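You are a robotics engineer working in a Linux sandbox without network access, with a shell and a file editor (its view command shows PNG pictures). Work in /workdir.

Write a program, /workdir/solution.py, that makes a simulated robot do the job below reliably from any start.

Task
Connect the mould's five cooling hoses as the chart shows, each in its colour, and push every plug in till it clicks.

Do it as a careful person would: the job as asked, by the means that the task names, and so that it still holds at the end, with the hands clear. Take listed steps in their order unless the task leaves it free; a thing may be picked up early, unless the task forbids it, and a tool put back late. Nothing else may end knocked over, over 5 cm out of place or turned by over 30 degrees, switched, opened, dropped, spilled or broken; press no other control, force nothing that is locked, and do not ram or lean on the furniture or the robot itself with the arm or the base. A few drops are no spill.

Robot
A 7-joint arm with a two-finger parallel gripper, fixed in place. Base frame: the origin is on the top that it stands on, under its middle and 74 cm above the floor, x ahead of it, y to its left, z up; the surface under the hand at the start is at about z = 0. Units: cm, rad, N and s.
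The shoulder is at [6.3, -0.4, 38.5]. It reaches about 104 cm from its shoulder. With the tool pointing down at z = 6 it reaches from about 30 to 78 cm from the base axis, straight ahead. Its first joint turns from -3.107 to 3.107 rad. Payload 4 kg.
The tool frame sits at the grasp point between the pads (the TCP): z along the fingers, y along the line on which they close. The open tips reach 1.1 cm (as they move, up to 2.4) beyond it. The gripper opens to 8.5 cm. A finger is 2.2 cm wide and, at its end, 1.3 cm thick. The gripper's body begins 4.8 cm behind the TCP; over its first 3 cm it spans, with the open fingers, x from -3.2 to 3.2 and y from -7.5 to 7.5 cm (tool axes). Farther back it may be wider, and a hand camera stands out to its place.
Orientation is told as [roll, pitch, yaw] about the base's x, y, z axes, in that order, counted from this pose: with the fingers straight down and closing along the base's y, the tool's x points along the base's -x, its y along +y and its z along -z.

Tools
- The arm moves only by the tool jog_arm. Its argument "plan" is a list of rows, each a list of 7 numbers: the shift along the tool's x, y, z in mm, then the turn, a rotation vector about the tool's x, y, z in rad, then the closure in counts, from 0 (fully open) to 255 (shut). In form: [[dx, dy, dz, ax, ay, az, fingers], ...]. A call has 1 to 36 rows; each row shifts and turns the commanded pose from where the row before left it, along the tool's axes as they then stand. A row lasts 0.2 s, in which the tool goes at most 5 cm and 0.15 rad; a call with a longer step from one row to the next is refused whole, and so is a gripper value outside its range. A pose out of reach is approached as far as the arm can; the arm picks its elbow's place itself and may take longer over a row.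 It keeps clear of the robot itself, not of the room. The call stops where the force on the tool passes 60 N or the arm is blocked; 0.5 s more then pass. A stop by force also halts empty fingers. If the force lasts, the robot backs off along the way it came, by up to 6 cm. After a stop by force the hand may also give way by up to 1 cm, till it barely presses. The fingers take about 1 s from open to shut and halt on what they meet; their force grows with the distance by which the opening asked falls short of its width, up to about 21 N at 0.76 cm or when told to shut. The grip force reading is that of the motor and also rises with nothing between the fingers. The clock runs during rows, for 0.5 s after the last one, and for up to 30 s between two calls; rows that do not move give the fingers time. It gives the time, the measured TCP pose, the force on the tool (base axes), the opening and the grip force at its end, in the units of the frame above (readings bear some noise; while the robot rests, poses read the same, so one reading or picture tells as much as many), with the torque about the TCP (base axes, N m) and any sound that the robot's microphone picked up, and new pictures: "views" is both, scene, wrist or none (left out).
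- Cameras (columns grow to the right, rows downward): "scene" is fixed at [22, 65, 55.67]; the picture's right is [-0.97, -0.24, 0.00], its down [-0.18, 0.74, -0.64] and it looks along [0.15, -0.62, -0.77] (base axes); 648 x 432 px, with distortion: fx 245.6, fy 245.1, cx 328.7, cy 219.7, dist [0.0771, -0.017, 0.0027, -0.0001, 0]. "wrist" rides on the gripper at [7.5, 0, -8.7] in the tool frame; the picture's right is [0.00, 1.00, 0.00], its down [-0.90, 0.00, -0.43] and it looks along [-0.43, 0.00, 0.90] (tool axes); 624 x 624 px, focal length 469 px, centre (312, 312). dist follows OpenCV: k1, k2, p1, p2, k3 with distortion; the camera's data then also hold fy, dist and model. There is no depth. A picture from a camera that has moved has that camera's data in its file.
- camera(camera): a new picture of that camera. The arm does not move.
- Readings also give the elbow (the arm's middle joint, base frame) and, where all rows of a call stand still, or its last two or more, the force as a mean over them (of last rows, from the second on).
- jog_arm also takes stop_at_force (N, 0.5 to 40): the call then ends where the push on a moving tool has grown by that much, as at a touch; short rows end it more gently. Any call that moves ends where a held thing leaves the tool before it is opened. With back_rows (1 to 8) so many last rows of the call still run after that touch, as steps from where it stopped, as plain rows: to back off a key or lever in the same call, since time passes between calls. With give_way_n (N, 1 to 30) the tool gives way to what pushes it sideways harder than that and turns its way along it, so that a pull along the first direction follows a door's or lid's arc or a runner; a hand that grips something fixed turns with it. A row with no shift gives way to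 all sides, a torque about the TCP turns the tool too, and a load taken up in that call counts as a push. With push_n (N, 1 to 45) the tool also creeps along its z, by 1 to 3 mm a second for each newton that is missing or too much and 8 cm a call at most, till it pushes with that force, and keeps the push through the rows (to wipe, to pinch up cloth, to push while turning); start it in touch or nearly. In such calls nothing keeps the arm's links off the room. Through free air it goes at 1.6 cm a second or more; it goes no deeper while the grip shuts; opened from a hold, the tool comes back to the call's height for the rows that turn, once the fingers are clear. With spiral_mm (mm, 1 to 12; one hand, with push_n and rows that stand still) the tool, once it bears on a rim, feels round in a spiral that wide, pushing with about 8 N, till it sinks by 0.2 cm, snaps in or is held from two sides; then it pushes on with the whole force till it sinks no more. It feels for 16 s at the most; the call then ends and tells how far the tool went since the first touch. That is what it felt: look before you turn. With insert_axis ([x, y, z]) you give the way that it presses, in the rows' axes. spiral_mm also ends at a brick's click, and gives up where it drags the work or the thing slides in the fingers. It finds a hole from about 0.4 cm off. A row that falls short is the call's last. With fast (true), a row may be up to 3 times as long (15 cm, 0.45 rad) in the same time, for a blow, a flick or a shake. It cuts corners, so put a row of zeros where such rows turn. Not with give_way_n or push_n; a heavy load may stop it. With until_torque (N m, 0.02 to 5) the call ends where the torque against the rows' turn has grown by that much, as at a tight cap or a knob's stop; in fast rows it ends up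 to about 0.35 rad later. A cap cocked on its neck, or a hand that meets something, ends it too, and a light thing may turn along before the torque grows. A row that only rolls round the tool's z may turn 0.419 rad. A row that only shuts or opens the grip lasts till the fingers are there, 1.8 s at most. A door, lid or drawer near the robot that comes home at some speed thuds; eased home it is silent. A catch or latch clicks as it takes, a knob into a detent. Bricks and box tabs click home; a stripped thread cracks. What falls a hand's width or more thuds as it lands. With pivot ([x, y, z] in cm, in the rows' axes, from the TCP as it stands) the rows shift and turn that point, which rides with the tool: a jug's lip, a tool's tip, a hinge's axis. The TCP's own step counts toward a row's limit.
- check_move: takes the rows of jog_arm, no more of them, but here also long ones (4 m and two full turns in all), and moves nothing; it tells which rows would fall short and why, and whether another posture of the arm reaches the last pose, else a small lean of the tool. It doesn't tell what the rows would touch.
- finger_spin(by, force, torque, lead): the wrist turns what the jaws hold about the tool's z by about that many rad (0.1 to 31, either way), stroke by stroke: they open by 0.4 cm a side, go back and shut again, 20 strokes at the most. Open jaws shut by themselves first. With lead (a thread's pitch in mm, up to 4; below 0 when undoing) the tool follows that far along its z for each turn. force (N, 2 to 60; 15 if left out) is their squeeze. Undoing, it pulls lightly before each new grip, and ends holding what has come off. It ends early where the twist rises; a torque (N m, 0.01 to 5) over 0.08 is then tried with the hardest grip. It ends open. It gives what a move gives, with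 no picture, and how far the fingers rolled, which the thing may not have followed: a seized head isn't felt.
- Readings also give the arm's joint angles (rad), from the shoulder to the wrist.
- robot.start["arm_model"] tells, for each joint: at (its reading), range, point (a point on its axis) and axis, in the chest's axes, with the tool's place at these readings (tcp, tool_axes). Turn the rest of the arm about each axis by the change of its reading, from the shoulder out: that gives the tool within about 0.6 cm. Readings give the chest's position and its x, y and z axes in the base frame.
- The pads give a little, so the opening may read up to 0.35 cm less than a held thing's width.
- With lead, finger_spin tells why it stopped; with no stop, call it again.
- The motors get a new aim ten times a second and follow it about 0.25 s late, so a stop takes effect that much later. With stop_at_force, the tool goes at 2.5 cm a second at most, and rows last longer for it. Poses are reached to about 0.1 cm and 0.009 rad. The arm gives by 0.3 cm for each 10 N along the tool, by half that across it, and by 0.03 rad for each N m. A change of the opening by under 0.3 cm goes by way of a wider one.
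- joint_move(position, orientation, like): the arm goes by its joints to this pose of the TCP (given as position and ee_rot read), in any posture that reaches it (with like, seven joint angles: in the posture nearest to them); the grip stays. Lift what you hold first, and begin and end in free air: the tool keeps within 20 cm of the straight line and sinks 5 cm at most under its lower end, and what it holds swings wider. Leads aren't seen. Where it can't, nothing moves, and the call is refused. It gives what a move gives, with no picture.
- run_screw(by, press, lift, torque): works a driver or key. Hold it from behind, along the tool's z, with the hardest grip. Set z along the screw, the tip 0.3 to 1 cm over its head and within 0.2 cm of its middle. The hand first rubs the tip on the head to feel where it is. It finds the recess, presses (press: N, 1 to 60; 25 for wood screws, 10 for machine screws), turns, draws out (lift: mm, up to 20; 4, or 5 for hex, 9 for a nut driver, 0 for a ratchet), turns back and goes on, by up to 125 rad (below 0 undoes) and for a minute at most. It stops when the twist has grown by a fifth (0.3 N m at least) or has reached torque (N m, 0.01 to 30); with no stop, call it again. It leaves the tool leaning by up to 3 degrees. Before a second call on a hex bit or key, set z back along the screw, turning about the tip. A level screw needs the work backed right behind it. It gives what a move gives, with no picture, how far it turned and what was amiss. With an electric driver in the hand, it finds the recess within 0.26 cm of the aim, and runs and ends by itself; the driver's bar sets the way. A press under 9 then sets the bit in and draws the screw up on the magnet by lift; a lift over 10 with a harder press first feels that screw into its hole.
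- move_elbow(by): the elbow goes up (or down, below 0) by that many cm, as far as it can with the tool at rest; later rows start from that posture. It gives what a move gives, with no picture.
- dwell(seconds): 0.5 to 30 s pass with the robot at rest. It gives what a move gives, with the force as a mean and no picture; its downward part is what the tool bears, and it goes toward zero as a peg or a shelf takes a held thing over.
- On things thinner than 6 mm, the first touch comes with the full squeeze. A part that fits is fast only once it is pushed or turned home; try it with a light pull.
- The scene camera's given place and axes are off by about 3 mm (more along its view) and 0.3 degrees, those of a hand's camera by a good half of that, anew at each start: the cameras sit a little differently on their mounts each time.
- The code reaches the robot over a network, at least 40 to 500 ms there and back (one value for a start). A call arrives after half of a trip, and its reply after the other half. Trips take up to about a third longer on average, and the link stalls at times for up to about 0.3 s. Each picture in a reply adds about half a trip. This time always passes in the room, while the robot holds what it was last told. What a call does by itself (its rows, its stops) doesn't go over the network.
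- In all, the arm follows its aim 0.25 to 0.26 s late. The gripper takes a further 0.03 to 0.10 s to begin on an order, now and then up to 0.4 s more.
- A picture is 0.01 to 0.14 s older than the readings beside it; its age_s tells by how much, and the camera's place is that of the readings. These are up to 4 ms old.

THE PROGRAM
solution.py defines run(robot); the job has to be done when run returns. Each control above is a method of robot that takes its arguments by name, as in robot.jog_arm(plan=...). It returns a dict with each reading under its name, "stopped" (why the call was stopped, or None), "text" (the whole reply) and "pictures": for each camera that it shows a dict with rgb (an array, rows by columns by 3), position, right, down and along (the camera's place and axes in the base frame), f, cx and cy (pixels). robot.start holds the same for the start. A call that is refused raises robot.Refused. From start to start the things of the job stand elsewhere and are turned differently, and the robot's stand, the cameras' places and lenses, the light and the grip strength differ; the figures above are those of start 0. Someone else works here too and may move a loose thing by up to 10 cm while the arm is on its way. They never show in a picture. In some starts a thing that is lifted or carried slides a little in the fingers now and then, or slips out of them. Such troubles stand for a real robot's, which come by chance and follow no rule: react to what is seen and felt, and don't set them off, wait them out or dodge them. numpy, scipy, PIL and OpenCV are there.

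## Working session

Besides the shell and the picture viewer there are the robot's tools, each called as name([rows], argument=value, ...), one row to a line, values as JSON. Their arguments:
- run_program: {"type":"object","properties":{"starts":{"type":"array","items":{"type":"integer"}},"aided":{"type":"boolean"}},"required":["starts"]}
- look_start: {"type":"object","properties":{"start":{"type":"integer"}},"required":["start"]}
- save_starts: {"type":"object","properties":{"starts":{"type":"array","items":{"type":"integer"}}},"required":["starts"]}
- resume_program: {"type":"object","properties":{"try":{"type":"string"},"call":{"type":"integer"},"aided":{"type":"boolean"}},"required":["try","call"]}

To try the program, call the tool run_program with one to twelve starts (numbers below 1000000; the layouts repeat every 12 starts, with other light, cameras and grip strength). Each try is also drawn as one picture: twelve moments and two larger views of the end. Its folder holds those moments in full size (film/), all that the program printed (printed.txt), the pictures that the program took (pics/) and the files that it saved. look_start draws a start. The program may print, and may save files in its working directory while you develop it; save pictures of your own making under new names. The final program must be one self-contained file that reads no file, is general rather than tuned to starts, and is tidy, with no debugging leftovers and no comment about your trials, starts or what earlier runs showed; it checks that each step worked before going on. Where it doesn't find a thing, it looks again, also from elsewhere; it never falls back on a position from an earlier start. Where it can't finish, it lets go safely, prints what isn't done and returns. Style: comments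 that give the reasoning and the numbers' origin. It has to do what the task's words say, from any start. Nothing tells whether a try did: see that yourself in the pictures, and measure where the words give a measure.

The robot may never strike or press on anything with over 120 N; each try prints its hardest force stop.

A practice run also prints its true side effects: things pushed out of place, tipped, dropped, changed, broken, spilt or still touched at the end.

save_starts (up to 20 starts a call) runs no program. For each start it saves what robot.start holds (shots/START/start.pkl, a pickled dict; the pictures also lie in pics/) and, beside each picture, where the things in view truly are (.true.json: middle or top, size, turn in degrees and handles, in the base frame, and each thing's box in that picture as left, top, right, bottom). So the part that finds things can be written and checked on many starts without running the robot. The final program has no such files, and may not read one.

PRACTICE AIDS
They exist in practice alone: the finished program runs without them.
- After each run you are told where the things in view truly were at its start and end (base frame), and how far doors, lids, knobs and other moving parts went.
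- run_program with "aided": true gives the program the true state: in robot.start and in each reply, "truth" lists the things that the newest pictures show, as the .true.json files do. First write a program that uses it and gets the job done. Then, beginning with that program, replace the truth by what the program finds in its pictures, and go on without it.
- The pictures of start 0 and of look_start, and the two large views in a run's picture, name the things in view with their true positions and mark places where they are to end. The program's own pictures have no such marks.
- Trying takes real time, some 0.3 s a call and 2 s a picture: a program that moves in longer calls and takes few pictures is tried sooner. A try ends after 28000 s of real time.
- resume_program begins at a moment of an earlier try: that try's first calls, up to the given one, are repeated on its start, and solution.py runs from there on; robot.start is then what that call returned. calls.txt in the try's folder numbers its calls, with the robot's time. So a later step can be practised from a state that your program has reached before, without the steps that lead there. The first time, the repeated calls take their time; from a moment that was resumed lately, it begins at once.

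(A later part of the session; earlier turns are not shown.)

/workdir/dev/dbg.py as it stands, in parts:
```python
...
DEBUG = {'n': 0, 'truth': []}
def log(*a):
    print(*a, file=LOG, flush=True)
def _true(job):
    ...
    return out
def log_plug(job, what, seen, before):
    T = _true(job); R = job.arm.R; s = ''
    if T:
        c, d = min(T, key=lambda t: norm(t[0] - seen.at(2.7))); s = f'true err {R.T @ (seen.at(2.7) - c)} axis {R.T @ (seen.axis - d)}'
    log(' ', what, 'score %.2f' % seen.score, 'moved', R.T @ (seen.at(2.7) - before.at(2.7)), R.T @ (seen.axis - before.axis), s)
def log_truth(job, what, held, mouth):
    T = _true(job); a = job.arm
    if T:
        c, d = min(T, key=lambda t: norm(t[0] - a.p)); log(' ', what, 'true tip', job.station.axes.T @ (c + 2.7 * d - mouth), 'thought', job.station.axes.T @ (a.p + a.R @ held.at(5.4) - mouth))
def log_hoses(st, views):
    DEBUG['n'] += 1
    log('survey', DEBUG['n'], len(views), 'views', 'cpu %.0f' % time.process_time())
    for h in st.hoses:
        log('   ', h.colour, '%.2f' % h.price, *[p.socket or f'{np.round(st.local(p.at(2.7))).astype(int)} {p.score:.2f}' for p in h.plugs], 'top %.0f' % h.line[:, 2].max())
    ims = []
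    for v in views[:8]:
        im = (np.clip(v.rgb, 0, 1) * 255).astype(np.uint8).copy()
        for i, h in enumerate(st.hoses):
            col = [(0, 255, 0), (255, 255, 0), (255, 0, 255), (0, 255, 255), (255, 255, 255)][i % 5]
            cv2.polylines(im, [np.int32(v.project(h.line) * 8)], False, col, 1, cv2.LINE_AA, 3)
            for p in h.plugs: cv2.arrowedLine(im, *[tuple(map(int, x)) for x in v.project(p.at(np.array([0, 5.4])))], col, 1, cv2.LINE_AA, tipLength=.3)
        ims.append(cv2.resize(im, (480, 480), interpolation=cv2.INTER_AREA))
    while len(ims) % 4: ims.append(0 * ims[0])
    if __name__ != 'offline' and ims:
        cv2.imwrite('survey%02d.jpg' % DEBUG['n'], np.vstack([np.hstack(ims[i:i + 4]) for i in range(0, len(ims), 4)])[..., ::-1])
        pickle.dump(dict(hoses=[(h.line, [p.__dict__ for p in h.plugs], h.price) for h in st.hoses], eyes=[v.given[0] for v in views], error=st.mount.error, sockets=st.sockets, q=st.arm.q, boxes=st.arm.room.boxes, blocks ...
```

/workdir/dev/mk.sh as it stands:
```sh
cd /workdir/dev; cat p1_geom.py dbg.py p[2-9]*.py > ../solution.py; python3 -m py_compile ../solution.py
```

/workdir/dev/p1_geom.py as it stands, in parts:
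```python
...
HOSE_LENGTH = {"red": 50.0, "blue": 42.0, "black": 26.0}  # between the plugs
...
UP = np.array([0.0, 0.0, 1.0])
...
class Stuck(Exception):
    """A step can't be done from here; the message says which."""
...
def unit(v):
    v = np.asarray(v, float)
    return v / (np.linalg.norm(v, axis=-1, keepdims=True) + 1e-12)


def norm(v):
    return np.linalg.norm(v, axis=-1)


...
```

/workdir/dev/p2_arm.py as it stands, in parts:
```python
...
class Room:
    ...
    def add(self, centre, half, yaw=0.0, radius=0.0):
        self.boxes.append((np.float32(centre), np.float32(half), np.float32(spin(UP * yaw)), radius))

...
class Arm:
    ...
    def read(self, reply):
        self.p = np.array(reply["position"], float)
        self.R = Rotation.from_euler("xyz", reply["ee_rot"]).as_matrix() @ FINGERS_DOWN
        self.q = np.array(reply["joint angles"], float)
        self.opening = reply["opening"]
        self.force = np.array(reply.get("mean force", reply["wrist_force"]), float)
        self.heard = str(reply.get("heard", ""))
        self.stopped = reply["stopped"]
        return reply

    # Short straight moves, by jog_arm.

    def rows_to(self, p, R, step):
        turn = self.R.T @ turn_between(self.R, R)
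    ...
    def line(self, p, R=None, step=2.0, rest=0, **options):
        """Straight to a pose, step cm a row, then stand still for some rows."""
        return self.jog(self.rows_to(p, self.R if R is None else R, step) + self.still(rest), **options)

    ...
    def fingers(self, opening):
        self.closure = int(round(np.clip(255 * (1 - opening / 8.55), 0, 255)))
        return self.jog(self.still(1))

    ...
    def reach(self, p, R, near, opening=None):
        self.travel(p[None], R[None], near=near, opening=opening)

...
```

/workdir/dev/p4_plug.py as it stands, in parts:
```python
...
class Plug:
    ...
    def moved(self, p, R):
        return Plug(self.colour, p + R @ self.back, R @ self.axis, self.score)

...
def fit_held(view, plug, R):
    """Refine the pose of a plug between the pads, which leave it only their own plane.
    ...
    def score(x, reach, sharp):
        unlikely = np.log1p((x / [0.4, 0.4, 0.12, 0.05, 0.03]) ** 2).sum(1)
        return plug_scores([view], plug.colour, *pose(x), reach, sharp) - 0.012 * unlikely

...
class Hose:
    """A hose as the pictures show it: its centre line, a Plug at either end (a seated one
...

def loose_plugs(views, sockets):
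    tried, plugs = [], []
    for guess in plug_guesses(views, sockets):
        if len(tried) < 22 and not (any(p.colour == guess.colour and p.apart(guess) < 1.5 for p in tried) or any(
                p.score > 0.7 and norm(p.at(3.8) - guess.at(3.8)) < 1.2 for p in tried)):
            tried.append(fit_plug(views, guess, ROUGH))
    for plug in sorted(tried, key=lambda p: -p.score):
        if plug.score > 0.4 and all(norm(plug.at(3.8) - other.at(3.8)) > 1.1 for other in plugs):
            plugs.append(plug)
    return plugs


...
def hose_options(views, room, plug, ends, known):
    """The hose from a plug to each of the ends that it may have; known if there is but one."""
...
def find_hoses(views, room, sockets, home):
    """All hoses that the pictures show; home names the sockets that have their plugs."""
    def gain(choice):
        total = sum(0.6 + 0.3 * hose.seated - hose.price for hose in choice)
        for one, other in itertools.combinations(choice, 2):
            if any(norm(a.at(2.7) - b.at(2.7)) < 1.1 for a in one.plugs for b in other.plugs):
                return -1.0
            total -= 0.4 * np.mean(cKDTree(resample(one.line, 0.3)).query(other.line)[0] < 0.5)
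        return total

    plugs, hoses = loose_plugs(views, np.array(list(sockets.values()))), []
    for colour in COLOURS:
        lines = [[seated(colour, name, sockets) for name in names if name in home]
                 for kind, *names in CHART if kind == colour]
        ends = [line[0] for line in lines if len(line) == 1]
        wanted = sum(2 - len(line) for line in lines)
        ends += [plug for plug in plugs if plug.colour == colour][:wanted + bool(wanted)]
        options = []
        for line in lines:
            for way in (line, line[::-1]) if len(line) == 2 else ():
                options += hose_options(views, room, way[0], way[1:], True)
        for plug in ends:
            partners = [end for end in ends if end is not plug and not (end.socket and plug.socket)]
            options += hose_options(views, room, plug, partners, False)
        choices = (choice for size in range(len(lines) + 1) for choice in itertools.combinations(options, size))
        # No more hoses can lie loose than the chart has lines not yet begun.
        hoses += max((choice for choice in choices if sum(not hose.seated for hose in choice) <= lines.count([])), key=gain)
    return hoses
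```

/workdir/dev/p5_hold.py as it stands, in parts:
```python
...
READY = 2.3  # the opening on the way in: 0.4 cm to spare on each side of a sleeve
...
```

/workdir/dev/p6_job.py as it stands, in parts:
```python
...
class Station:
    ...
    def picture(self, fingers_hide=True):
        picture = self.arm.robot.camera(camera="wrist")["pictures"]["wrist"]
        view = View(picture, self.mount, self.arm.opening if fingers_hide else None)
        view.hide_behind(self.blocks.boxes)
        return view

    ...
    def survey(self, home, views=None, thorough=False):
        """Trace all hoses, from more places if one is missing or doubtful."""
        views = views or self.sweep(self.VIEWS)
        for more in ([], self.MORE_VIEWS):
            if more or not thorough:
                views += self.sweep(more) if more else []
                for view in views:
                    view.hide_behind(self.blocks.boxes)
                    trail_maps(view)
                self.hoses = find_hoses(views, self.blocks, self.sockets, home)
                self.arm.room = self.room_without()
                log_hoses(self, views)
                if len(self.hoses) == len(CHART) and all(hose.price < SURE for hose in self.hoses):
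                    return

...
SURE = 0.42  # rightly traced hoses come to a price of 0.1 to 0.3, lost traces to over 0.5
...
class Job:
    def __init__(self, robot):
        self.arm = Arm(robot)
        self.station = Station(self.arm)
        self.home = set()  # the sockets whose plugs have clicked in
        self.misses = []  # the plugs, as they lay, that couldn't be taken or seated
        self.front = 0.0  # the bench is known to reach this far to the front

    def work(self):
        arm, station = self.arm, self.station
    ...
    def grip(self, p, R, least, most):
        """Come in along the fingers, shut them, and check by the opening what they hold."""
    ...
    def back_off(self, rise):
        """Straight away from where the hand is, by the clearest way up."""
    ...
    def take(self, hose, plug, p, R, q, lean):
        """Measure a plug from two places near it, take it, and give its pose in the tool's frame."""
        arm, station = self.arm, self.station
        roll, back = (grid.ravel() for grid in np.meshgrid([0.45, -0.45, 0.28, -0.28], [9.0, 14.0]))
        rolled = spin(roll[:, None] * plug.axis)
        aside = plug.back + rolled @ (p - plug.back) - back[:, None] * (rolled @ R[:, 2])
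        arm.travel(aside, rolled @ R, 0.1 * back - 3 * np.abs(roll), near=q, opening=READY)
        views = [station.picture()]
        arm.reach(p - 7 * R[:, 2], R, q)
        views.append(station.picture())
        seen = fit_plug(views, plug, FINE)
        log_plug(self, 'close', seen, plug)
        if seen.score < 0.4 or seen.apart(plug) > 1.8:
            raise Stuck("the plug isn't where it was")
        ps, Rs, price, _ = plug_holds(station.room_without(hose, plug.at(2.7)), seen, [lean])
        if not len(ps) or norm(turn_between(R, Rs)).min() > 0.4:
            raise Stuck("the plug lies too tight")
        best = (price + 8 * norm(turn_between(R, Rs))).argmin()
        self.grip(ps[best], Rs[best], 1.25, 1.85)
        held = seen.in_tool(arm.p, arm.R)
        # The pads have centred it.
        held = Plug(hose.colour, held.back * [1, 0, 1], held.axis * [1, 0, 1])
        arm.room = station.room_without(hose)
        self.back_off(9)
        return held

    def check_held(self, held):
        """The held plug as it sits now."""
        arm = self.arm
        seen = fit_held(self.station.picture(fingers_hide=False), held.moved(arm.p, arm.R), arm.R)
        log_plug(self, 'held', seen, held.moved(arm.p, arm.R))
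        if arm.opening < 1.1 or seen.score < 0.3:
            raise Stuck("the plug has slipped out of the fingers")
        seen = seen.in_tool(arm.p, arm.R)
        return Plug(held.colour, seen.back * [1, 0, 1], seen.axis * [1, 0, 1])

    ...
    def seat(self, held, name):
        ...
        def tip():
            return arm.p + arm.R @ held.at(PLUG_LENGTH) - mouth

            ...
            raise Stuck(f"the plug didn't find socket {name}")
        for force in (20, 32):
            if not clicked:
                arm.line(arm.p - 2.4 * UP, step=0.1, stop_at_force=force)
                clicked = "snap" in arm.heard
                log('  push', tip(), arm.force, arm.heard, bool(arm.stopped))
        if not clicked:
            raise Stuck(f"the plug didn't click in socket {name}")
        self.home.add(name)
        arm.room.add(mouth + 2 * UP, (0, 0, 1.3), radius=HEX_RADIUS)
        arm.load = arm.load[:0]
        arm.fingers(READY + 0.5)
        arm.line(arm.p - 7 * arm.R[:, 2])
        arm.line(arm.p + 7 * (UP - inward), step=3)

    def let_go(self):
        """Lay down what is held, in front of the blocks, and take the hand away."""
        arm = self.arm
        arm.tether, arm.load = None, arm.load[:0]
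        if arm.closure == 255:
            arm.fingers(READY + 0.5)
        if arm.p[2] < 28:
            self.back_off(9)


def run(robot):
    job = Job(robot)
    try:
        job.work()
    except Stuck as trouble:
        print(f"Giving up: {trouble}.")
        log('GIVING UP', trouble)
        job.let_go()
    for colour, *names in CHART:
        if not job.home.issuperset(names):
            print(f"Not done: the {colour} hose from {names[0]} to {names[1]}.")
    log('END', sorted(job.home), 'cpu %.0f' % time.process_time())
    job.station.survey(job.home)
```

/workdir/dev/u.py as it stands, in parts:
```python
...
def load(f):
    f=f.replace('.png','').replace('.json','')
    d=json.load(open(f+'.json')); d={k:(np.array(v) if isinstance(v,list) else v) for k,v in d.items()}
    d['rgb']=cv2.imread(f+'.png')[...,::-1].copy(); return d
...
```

View /workdir/runs/012_start10/film.png

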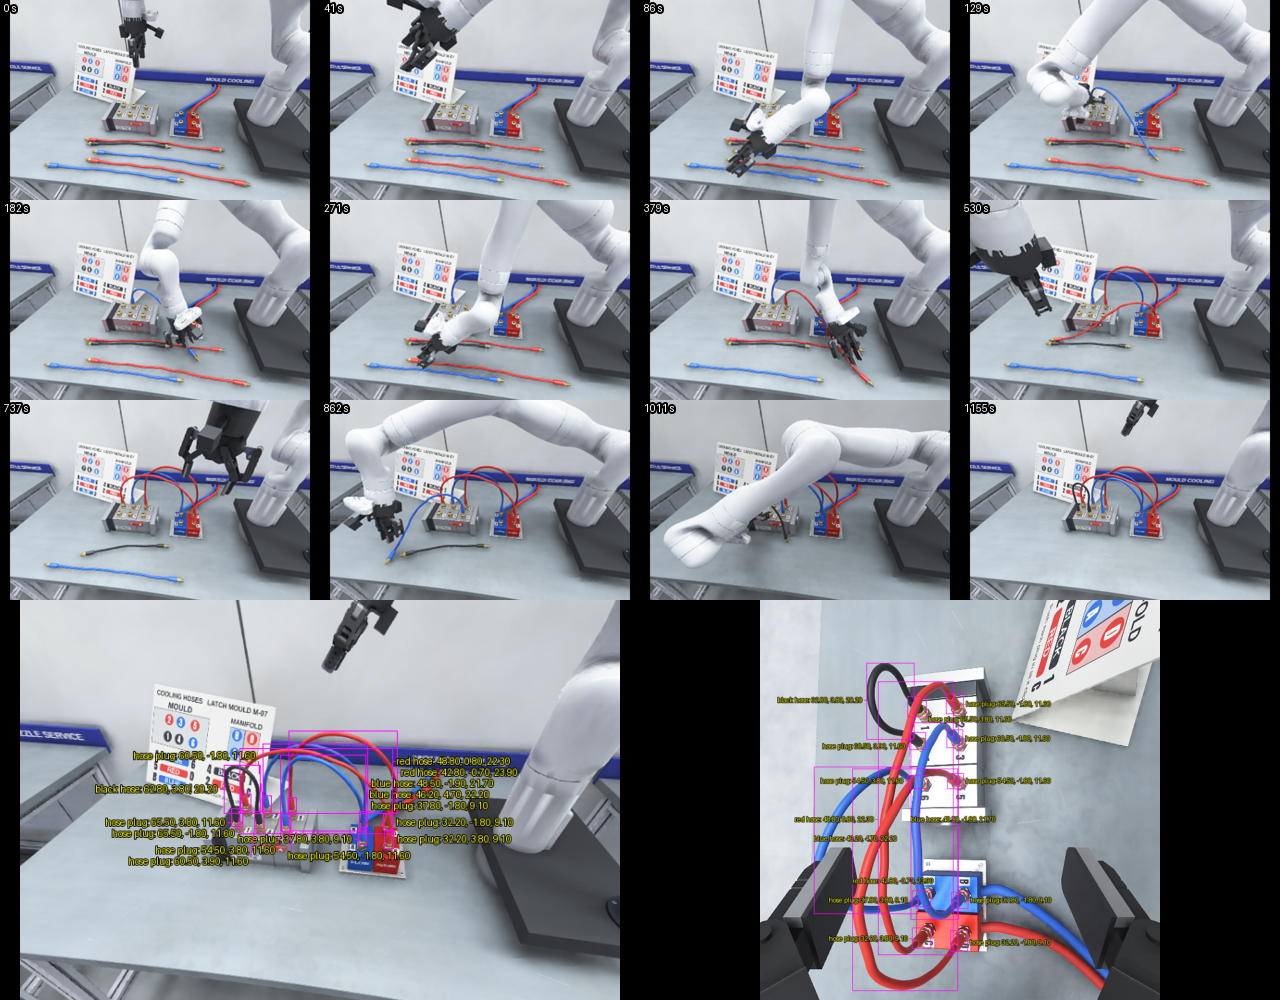

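```bash
cd /workdir; cat runs/012_start0/printed.txt; grep -v '^  plan' runs/012_start0/log.txt | grep -v '^    [rb]' | cut -c1-190 | head -230; ls -la --time-style=full-iso runs/012_start0/ runs/012_start10 | grep -E 'survey0[12]|log|film|calls'
```

```text
sight 0 ((np.float64(50.06332845071965), np.float64(11.109392584708843), np.float64(0.0)), (np.float64(25.313328450719652), np.float64(11.109392584708843), np.float64(-0.017453292519943295))
calibrate 47 47 rms 0.18 err [-0.05 -0.08  0.14] [-1.77  0.64  1.55] dz 0.00
survey 1 7 views cpu 14
CONNECT blue 1 B
  close score 0.89 moved [-0.03 -0.    0.03] [-0.01  0.    0.01] true err [-0.16 -0.09 -0.05] axis [-0.   -0.02  0.  ]
  at grip [ 0.07 -0.04  0.04] [-0.7 -0.6  0.2] None
  opening 1.51
  held score 0.88 moved [0.07 0.02 0.17] [ 0.02 -0.01 -0.02] true err [-0.09  0.03  0.1 ] axis [-0.01 -0.02  0.01]
  hover true tip [-0.    0.06  0.4 ] thought [0.   0.01 0.35]
  poke 0.0 [-0.03 -0.03 -0.84] [0.5 0.5 8.1]  False
  push [-0.01 -0.16 -1.72] [-0.2 -0.9  1.3] snap True
survey 2 4 views cpu 27
  shift blue price 0.7 1.6 [-4.05 16.3   4.54] -> [-1.02 12.86  4.54]
SHIFT blue
  at grip [ 0.01 -0.04  0.  ] [-0.5  0.4  0.6] None
  opening 0.63
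survey 3 4 views cpu 35
CONNECT blue 1 3
  close score 0.82 moved [ 0.05 -0.06  0.03] [-0.    0.    0.01] true err [0.03 0.07 0.08] axis [ 0.02 -0.02 -0.03]
  at grip [0.03 0.09 0.06] [-0.6 -0.4  0.2] None
  opening 1.59
  held score 0.93 moved [ 0.13 -0.02 -0.13] [ 0.03 -0.   -0.04] true err [ 0.    0.02 -0.06] axis [ 0.03 -0.   -0.04]
  hover true tip [-0.02 -0.16  0.5 ] thought [-0.02 -0.02  0.45]
  poke 0.0 [-0.04 -0.03 -0.08] [0.2 0.  1.5]  True
  hover true tip [-0.02 -0.07  0.51] thought [0.   0.22 0.38]
  poke -0.22 [-0.04  0.21 -0.79] [-0.9 -1.3  4.6]  False
  push [-0.04  0.19 -1.61] [-0.9 -0.7  0.5] snap True
survey 4 4 views cpu 45
CONNECT red 1 5
  close score 0.90 moved [0.04 0.05 0.02] [-0.01 -0.    0.01] true err [-0.13 -0.07 -0.06] axis [-0.01 -0.04  0.01]
  at grip [-0.07  0.06 -0.04] [-0.5 -0.4 -0.2] None
  opening 1.48
  held score 0.77 moved [0.01 0.03 0.17] [ 0.02  0.   -0.02] true err [-0.07  0.01  0.07] axis [ 0.02  0.   -0.03]
  hover true tip [ 0.09 -0.06  0.5 ] thought [ 0.01 -0.03  0.48]
  poke 0.0 [-0.02 -0.07 -0.77] [-3.3  1.4  6.8]  False
  push [ 0.02 -0.14 -1.6 ] [-1.  -0.3  0.4] snap True
survey 5 4 views cpu 55
survey 6 7 views cpu 63
CONNECT red 1 D
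  close score 0.93 moved [-0.11  0.02  0.01] [-0.   -0.    0.01] true err [0.04 0.06 0.11] axis [-0.01  0.01  0.01]
  at grip [-0.06 -0.06 -0.01] [-0.3 -0.6  0.9] None
  opening 1.46
  held score 0.94 moved [ 0.14  0.04 -0.17] [ 0.06  0.   -0.09] true err [ 0.13  0.05 -0.05] axis [ 0.04  0.01 -0.06]
  hover true tip [-0.   -0.45  0.51] thought [ 0.02 -0.08  0.4 ]
  poke 0.0 [ 0.05 -0.03 -0.06] [-0.4 -0.4  1.1]  True
  hover true tip [-0.   -0.35  0.52] thought [0.01 0.2  0.41]
  poke -0.22 [ 0.01  0.18 -0.11] [-0.1  0.3  0.7]  True
  hover true tip [-0.   -0.65  0.41] thought [-0.04 -0.25  0.3 ]
  poke 0.22 [-0.04 -0.24 -0.05] [0.4 0.7 1.3]  True
  hover true tip [-0.    0.05  0.41] thought [-0.01  0.45  0.33]
  poke -0.44 [-0.08  0.45 -0.79] [0.  1.  0.8]  True
  push [-0.09  0.27 -1.44] [-0.5 -0.6  1. ] snap True
survey 7 4 views cpu 72
survey 8 7 views cpu 80
  shift red price 0.4 0.4 [-15.76  23.08   2.72] -> [-9.72 20.07  3.4 ]
CONNECT red 1 C
  close score 0.90 moved [-0.01 -0.02 -0.01] [-0.  0.  0.] true err [-0.12 -0.07 -0.03] axis [-0.01 -0.    0.  ]
  at grip [ 0.01 -0.03 -0.04] [ 0.2 -0.8  0.1] None
  opening 1.47
  held score 0.86 moved [0.07 0.05 0.1 ] [ 0.02 -0.   -0.02] true err [0.01 0.   0.02] axis [ 0.02 -0.   -0.02]
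  hover true tip [0.   0.07 0.4 ] thought [0.05 0.06 0.44]
  poke 0.0 [-0.02  0.01 -0.8 ] [-3.2  0.   6.8]  False
  push [-0.02 -0.08 -1.52] [-2.8 -0.3  0.8] snap True
survey 9 4 views cpu 89
survey 10 7 views cpu 97
  shift red price 0.4 1.8 [-1.15 20.28  3.69] -> [ 1.48 15.39  3.69]
SHIFT red
  at grip [0.01 0.02 0.01] [ 0.2 -0.4  1. ] None
  opening 0.69
survey 11 4 views cpu 106
survey 12 7 views cpu 114
  shift red price 3.9 1.1 [ 6.94 16.34  3.52] -> [ 4.06 22.17  3.52]
SHIFT red
  at grip [-0.01 -0.03 -0.02] [0.3 0.6 0. ] None
  opening 0.62
survey 13 4 views cpu 124
survey 14 7 views cpu 132
CONNECT red 1 2
  close score 0.94 moved [-0.02 -0.03 -0.03] [-0.   -0.01  0.  ] true err [-0.04  0.07  0.07] axis [-0.   -0.02  0.  ]
  at grip [ 0.01 -0.04 -0.06] [-0.3 -0.2 -0.3] None
  opening 1.49
  held score 0.78 moved [-0.03  0.04  0.04] [ 0.01  0.01 -0.01] true err [ 0.04 -0.02 -0.02] axis [ 0.01  0.01 -0.01]
  hover true tip [0.08 0.14 0.4 ] thought [0.03 0.01 0.37]
  poke 0.0 [-0.11 -0.04 -0.78] [-2.2 -0.6  7.2]  False
  push [-0.1  -0.04 -1.61] [-0.6 -0.9  1. ] snap True
survey 15 4 views cpu 139
survey 16 7 views cpu 146
CONNECT blue 1 A
  close score 0.89 moved [0.08 0.02 0.11] [-0. -0.  0.] true err [-0.13 -0.08  0.01] axis [-0.03 -0.01  0.03]
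  at grip [ 0.01  0.03 -0.03] [-0.4  0.6 -0.3] None
  opening 1.51
  held score 0.83 moved [0.09 0.02 0.08] [ 0.02  0.01 -0.02] true err [-0.07  0.03  0.08] axis [-0.01 -0.    0.01]
  hover true tip [0.   0.06 0.5 ] thought [0.   0.04 0.45]
  poke 0.0 [-0.08  0.02 -0.78] [-2.7  0.3  7.1]  False
  push [-0.06 -0.06 -1.53] [-0.9 -0.4  0.6] snap True
survey 17 4 views cpu 156
survey 18 7 views cpu 163
CONNECT blue 1 6
  close score 0.93 moved [-0.02 -0.04 -0.02] [-0.01 -0.    0.01] true err [0.03 0.08 0.05] axis [ 0.   -0.02 -0.  ]
  at grip [-0.    0.   -0.04] [ 0.4 -0.4 -0.1] None
  opening 1.47
  held score 0.77 moved [-0.01  0.07  0.09] [ 0.    0.02 -0.  ] true err [-0.12  0.07  0.08] axis [ 0.01  0.02 -0.01]
  hover true tip [0.07 0.06 0.5 ] thought [-0.05 -0.05  0.48]
  poke 0.0 [-0.14 -0.04 -0.82] [-4.4  0.   7.5]  False
  push [-0.13 -0.1  -1.41] [-2.7 -0.4  2.6] snap True
survey 19 4 views cpu 170
survey 20 7 views cpu 176
  shift black price 0.5 1.2 [-15.53   7.82   2.5 ] -> [-15.52  16.73   3.36]
SHIFT black
  at grip [-0.05  0.06  0.05] [ 0.7 -0.6 -0.2] None
  opening 0.73
survey 21 4 views cpu 184
survey 22 7 views cpu 190
CONNECT black 0 4
  close score 0.81 moved [ 0.02 -0.    0.05] [-0.02  0.    0.02] true err [-0.   -0.    0.11] axis [-0.03 -0.01  0.03]
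  at grip [-0.01 -0.05  0.05] [ 0.5  0.  -0.2] None
  opening 1.47
  held score 0.59 moved [-0.17 -0.02  0.08] [ 0.01 -0.02 -0.01] true err [-0.19  0.    0.18] axis [-0.01 -0.02  0.01]
  hover true tip [-0.01  0.15  0.4 ] thought [-0.03 -0.02  0.32]
  poke 0.0 [-0.12 -0.05 -0.8 ] [-3.1 -1.5  5.8]  False
  push [-0.1  -0.11 -1.59] [-0.2 -1.2  1.2] snap True
survey 23 4 views cpu 198
survey 24 7 views cpu 204
CONNECT black 1 1
  close score 0.89 moved [ 0.14 -0.09  0.25] [-0.   -0.02  0.  ] true err [-0.08  0.05  0.06] axis [ 0.03 -0.   -0.02]
  at grip [0.01 0.01 0.03] [ 0.3 -0.3  0.8] None
  opening 1.46
  held score 0.54 moved [0.03 0.08 0.01] [ 0.01  0.   -0.01] true err [-0.09  0.06  0.09] axis [ 0.03  0.   -0.03]
  hover true tip [-0.01 -0.17  0.41] thought [ 0.03 -0.04  0.41]
  poke 0.0 [-0.   -0.11 -0.06] [0.5 1.4 1.1]  True
  hover true tip [-0.12  0.03  0.41] thought [0.01 0.19 0.34]
  poke -0.22 [-0.11  0.16 -0.74] [-2.3 -0.4  1.9]  True
  push [-0.08  0.15 -0.97] [-3.7  0.9  2.6]  True
  push [-0.12  0.03 -1.44] [-2.8 -0.8  1.1] snap True
END ['1', '2', '3', '4', '5', '6', 'A', 'B', 'C', 'D'] cpu 206
survey 25 4 views cpu 210
survey 26 7 views cpu 216
-rw-r--r--  1 agent agent   14886 1970-01-01 00:00:00.000000000 +0000 calls.txt
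drwxr-xr-x  2 agent agent    4096 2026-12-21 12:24:48.425975771 +0000 film
-rw-r--r--  1 agent agent 1548886 1970-01-01 00:00:00.000000000 +0000 film.png
-rw-r--r--  1 agent agent   14233 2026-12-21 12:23:59.321974079 +0000 log.txt
-rw-r--r--  1 agent agent  489306 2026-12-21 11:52:25.405908806 +0000 survey01.jpg
-rw-r--r--  1 agent agent   10816 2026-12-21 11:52:25.412741895 +0000 survey01.pkl
-rw-r--r--  1 agent agent  260581 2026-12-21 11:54:57.361914043 +0000 survey02.jpg
-rw-r--r--  1 agent agent   10818 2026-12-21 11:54:57.366202921 +0000 survey02.pkl
-rw-r--r--  1 agent agent   11629 1970-01-01 00:00:00.000000000 +0000 calls.txt
drwxr-xr-x  2 agent agent    4096 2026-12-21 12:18:36.825962964 +0000 film
-rw-r--r--  1 agent agent 1514426 1970-01-01 00:00:00.000000000 +0000 film.png
-rw-r--r--  1 agent agent   12331 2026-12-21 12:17:53.429961469 +0000 log.txt
-rw-r--r--  1 agent agent  483887 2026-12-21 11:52:25.805908820 +0000 survey01.jpg
-rw-r--r--  1 agent agent   10816 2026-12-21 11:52:25.811986276 +0000 survey01.pkl
-rw-r--r--  1 agent agent  254003 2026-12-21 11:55:09.651593952 +0000 survey02.jpg
-rw-r--r--  1 agent agent   10818 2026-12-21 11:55:09.656445482 +0000 survey02.pkl
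```

```bash
cd /workdir
head -40 runs/012_start10/calls.txt | cut -c1-150; cat runs/012_start10/log.txt | grep plan | head -30; ls runs/012_start10/pics | wc -l; cat dev/t6.py
```

```text
1 1.2 s jog_arm
2 4.8 s joint_move
3 7.8 s joint_move
4 9.6 s joint_move
5 10.0 s camera
6 13.5 s joint_move
7 16.2 s joint_move
8 16.6 s camera
9 20.7 s joint_move
10 22.4 s joint_move
11 22.8 s camera
12 25.4 s joint_move
13 27.9 s joint_move
14 28.3 s camera
15 31.4 s joint_move
16 31.8 s camera
17 35.1 s joint_move
18 35.5 s camera
19 38.4 s joint_move
20 40.9 s joint_move
21 44.2 s joint_move
22 46.1 s joint_move
23 46.5 s camera
24 50.0 s joint_move
25 51.8 s joint_move
26 52.2 s camera
27 67.8 s jog_arm
28 69.8 s joint_move
29 72.0 s joint_move
30 74.6 s joint_move
31 77.3 s joint_move
32 80.5 s joint_move
33 82.8 s joint_move
34 83.2 s camera
35 85.8 s joint_move
36 87.8 s joint_move
37 89.1 s joint_move
38 89.5 s camera
39 90.4 s camera
40 92.2 s jog_arm
  plan blue 0 B [10.44 17.17  0.73] holds 6 30 extra 5.9 total 7.9 lean 45
  plan blue 0 3 [10.44 17.17  0.73] holds 6 30 extra 0.1 total 1.6 lean 45
  plan blue 1 B [-36.34  17.06   1.01] holds 18 84 extra 0.7 total 2.8 lean 45
  plan blue 1 3 [-36.34  17.06   1.01] holds 18 84 extra 9.2 total 11.9 lean 45
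  plan blue 0 B [25.26 24.14  0.75] holds 8 32 extra 13.0 total 16.3 lean 45
  plan blue 0 3 [25.26 24.14  0.75] holds 8 32 extra 3.0 total 5.5 lean 45
  plan blue 1 B [-21.55  24.18   0.73] holds 6 24 extra 4.0 total 6.1 lean 45
  plan blue 1 3 [-21.55  24.18   0.73] holds 6 24 extra 1.3 total 3.6 lean 45
  plan red 1 D [-37.92  10.04   0.76] holds 16 52 extra 4.0 total 6.2 lean 35
  plan red 1 5 [-37.92  10.04   0.76] holds 16 52 extra 4.4 total 6.8 lean 35
  plan red 0 D [-43.69  22.01   0.77] holds 16 71 extra 4.5 total 6.4 lean 45
  plan red 0 5 [-43.69  22.01   0.77] holds 16 71 extra 13.3 total 15.3 lean 45
  plan red 1 5 [11.18 20.86  0.73] holds 6 30 extra 0.6 total 2.4 lean 45
  plan blue 1 B [-28.    14.17   1.17] holds 25 72 extra 0.0 total 1.6 lean 35
  plan red 1 D [-37.93  10.05   0.77] holds 15 48 extra 4.0 total 6.2 lean 35
  plan red 1 5 [-37.93  10.05   0.77] holds 15 48 extra 6.4 total 8.7 lean 35
  plan red 0 D [-43.73  22.05   0.76] holds 16 73 extra 0.6 total 2.4 lean 45
  plan red 0 5 [-43.73  22.05   0.76] holds 16 73 extra 13.2 total 15.1 lean 45
  plan red 1 5 [11.17 20.86  0.73] holds 6 30 extra 0.5 total 2.3 lean 45
  plan red 1 D [-39.    21.8    0.77] holds 15 46 extra 0.0 total 1.6 lean 45
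  plan red 0 C [-37.94  10.03   0.75] holds 15 48 extra 4.0 total 6.2 lean 35
  plan red 0 2 [-37.94  10.03   0.75] holds 15 48 extra 13.7 total 16.9 lean 35
  plan red 1 2 [ 9.4  23.25  1.32] holds 6 28 extra 0.0 total 2.8 lean 25
  plan blue 0 A [-21.53  24.2    0.72] holds 6 25 extra 4.0 total 6.0 lean 45
  plan blue 0 6 [-21.53  24.2    0.72] holds 6 25 extra 0.6 total 2.7 lean 45
  plan blue 1 6 [25.1  23.91  1.37] holds 30 85 extra 10.5 total 12.4 lean 45
  plan blue 1 A [19.67 21.06  1.48] holds 37 39 extra 0.0 total 1.0 lean 45
  plan black 0 4 [14.52 18.33  0.71] holds 4 21 extra 0.0 total 2.1 lean 35
  plan black 0 1 [14.52 18.33  0.71] holds 4 21 extra 0.0 total 2.0 lean 35
  plan black 1 4 [-15.24  11.34   0.72] holds 2 9 extra 0.0 total 4.7 lean 12
276
exec(open('/workdir/dev/off.py').read())
import re
def tool_of(pic,m):
    R=Rotation.from_matrix(np.column_stack([pic['right'],pic['down'],pic['along']])@m.axes.T).as_matrix(); return pic['position']-R@m.place,R
for d,n,cases in (('010_start10',10,[(34,'blue',45,'B',(-.09,-.27,-.13)),(97,'red',45,'D',(.01,-.26,-.13)),(150,'red',45,'C',(.03,-.06,-.03)),(182,'red',45,'2',(-.07,-.47,.17)),(213,'blue',45,'A',(.03,-.07,.07)),(244,'blue',35,'6',(.03,-.47,.07))]),
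      ('011_start6',6,[(None,'black',45,'1',(.01,.07,.08))]),('011_start4',4,[(None,'black',12,'1',(.23,-.56,.37))])):
    a,m=start_of(n); m.error=STA[n][0]; Rm=spin(UP*STA[n][1][2])
    for k,col,lean,name,off in cases:
        S=STA[n][3][name]
        if k is None:
            for f in sorted(glob.glob(f'/workdir/runs/{d}/pics/*wrist.png')):
                if norm(tool_of(loadpic(f),m)[0]-S)<6.5: break
        else: f=f'/workdir/runs/{d}/pics/{k:03d}_wrist'
        pic=loadpic(f); p,R=tool_of(pic,m); v=View(pic,m,None)
        g=Plug(col,S+6.1*UP,-UP); t=time.time(); r=fit_held(v,g,R)
        print(name,col,'true',np.array(off),'fit',Rm.T@(r.at(2.7)-g.at(2.7)),'tip',Rm.T@(r.at(5.4)-g.at(5.4)),'axis',Rm.T@r.axis,'%.2f'%r.score,'%.2fs'%(time.time()-t))
```

View /workdir/runs/012_start10/survey13.jpg

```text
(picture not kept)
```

```bash
cd /workdir/dev; cp -r /workdir/dev /workdir/dev_v1 2>/dev/null; python3 - <<'E'
import re
def sub(f, a, b):
    s = open(f).read(); assert s.count(a) == 1, (f, a, s.count(a)); open(f, 'w').write(s.replace(a, b))
sub('p4_plug.py', '''def loose_plugs(views, sockets):''', '''def arch(plugs):
    """A hose between two seated plugs as it would stand by itself, for where its trace is lost."""
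    t = np.linspace(0, 1, 25)[:, None]
    span = plugs[0].back + (plugs[1].back - plugs[0].back) * t * t * (3 - 2 * t)
    lines = [span + 4 * t * (1 - t) * rise * UP for rise in range(5, 25)]
    return Hose(min(lines, key=lambda line: abs(norm(np.diff(line, axis=0)).sum() - HOSE_LENGTH[plugs[0].colour])),
                plugs, 0.5)


def loose_plugs(views, sockets):''')
sub('p4_plug.py', '''            for way in (line, line[::-1]) if len(line) == 2 else ():
                options += hose_options(views, room, way[0], way[1:], True)
''', '''            if len(line) == 2:
                options += [arch(line), *hose_options(views, room, line[0], line[1:], True),
                            *hose_options(views, room, line[1], line[:1], True)]
''')
sub('p4_plug.py', '''[0.4, 0.4, 0.12, 0.05, 0.03]''', '''[0.4, 0.12, 0.12, 0.015, 0.03]''')
sub('p6_job.py', '''all(hose.price < SURE for hose in self.hoses):''', '''all(hose.price < SURE or hose.seated == 2 for hose in self.hoses):''')
sub('p6_job.py', '''        self.grip(ps[best], Rs[best], 1.25, 1.85)
''', '''        self.grip(ps[best], Rs[best], 1.25, 1.85)
        self.taken_at = (arm.p, arm.R, arm.q)
''')
sub('p6_job.py', '''        self.front = 0.0  # the bench is known to reach this far to the front
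''', '''        self.front = 0.0  # the bench is known to reach this far to the front
        self.taken_at = None  # the hand's pose and posture where it took the plug that it holds
''')
sub('p6_job.py', '''        self.home.add(name)
''', '''        # A locked plug holds the hand back; a loose one comes out with under 2 N.
        arm.line(arm.p + 1.5 * UP, step=0.1, stop_at_force=5)
        log('  pull', tip(), arm.force, arm.heard, arm.stopped)
        if not arm.stopped:
            raise Stuck(f"the plug came out of socket {name} again")
        self.home.add(name)
        self.taken_at = None
''')
sub('p6_job.py', '''        """Lay down what is held, in front of the blocks, and take the hand away."""
        arm = self.arm
        arm.tether, arm.load = None, arm.load[:0]
        if arm.closure == 255:
            arm.fingers(READY + 0.5)
        if arm.p[2] < 28:
            self.back_off(9)
''', '''        """Lay a held plug back where it was taken, open the fingers and take the hand away."""
        arm = self.arm
        if self.taken_at and arm.opening > 1.1:
            p, R, q = self.taken_at
            try:
                if arm.p[2] < 20 and norm(arm.p - p) > 10:
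                    arm.line(arm.p + 3 * UP, step=0.3, stop_at_force=20)
                    arm.line(arm.p + 6 * unit(arm.R[:, 2] * [-1, -1, 0]), stop_at_force=20)
                arm.reach(p + 8 * UP, R, q)
                arm.line(p + 0.3 * UP, R, step=1.0, stop_at_force=6)
            except Stuck as trouble:
                print(f"Letting go here: {trouble}.")
        self.taken_at, arm.tether, arm.load = None, None, arm.load[:0]
        if arm.closure == 255:
            arm.fingers(READY + 0.5)
        if arm.p[2] < 28:
            self.back_off(9)
''')
sub('p6_job.py', '''        seen = fit_held(self.station.picture(fingers_hide=False), held.moved(arm.p, arm.R), arm.R)
        log_plug(self, 'held', seen, held.moved(arm.p, arm.R))
''', '''        view = self.station.picture(fingers_hide=False)
        seen = fit_held(view, held.moved(arm.p, arm.R), arm.R)
        log_plug(self, 'held', seen, held.moved(arm.p, arm.R), [view])
''')
sub('p6_job.py', '''log_plug(self, 'close', seen, plug)''', '''log_plug(self, 'close', seen, plug, views)''')
sub('p6_job.py', '''    job.station.survey(job.home)
''', '')
sub('dbg.py', '''def log_plug(job, what, seen, before):
    T = _true(job); R = job.arm.R; s = ''
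''', '''def log_plug(job, what, seen, before, views):
    T = _true(job); R = job.arm.R; s = ''
    DEBUG['k'] = DEBUG.get('k', 0) + 1
    if __name__ != 'offline': pickle.dump(dict(T=T, p=job.arm.p, R=R, before=before.__dict__, seen=seen.__dict__, eyes=[v.given[0] for v in views], error=job.station.mount.error, opening=job.arm.opening, blocks=job.station.blocks.boxes), open('%s%02d.pkl' % (what, DEBUG['k']), 'wb'))
''')
sub('dbg.py', '''def log_truth(job, what, held, mouth):
    T = _true(job); a = job.arm
''', '''def log_truth(job, what, held, mouth):
    T = []; a = job.arm
''')
sub('p2_arm.py', '''        self.stopped = reply["stopped"]
''', '''        self.stopped = reply["stopped"]
        DEBUG['calls'] = DEBUG.get('calls', 0) + 1
        if self.heard and 'snap' not in self.heard: log('HEARD', self.heard, 'at', reply['time'])
        if self.stopped and 'push' not in self.stopped: log('STOPPED', self.stopped, 'at', reply['time'])
        DEBUG['t'] = reply['time']
''')
sub('dbg.py', """log('survey', DEBUG['n'], len(views), 'views',""", """log('survey', DEBUG['n'], len(views), 'views', 't %.0f' % DEBUG['t'],""")
E
sh mk.sh; grep -rh -o "stopped[^|]*" ../runs/011_start6/*.txt | sort | uniq -c | head
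```

```text
(no output)
```

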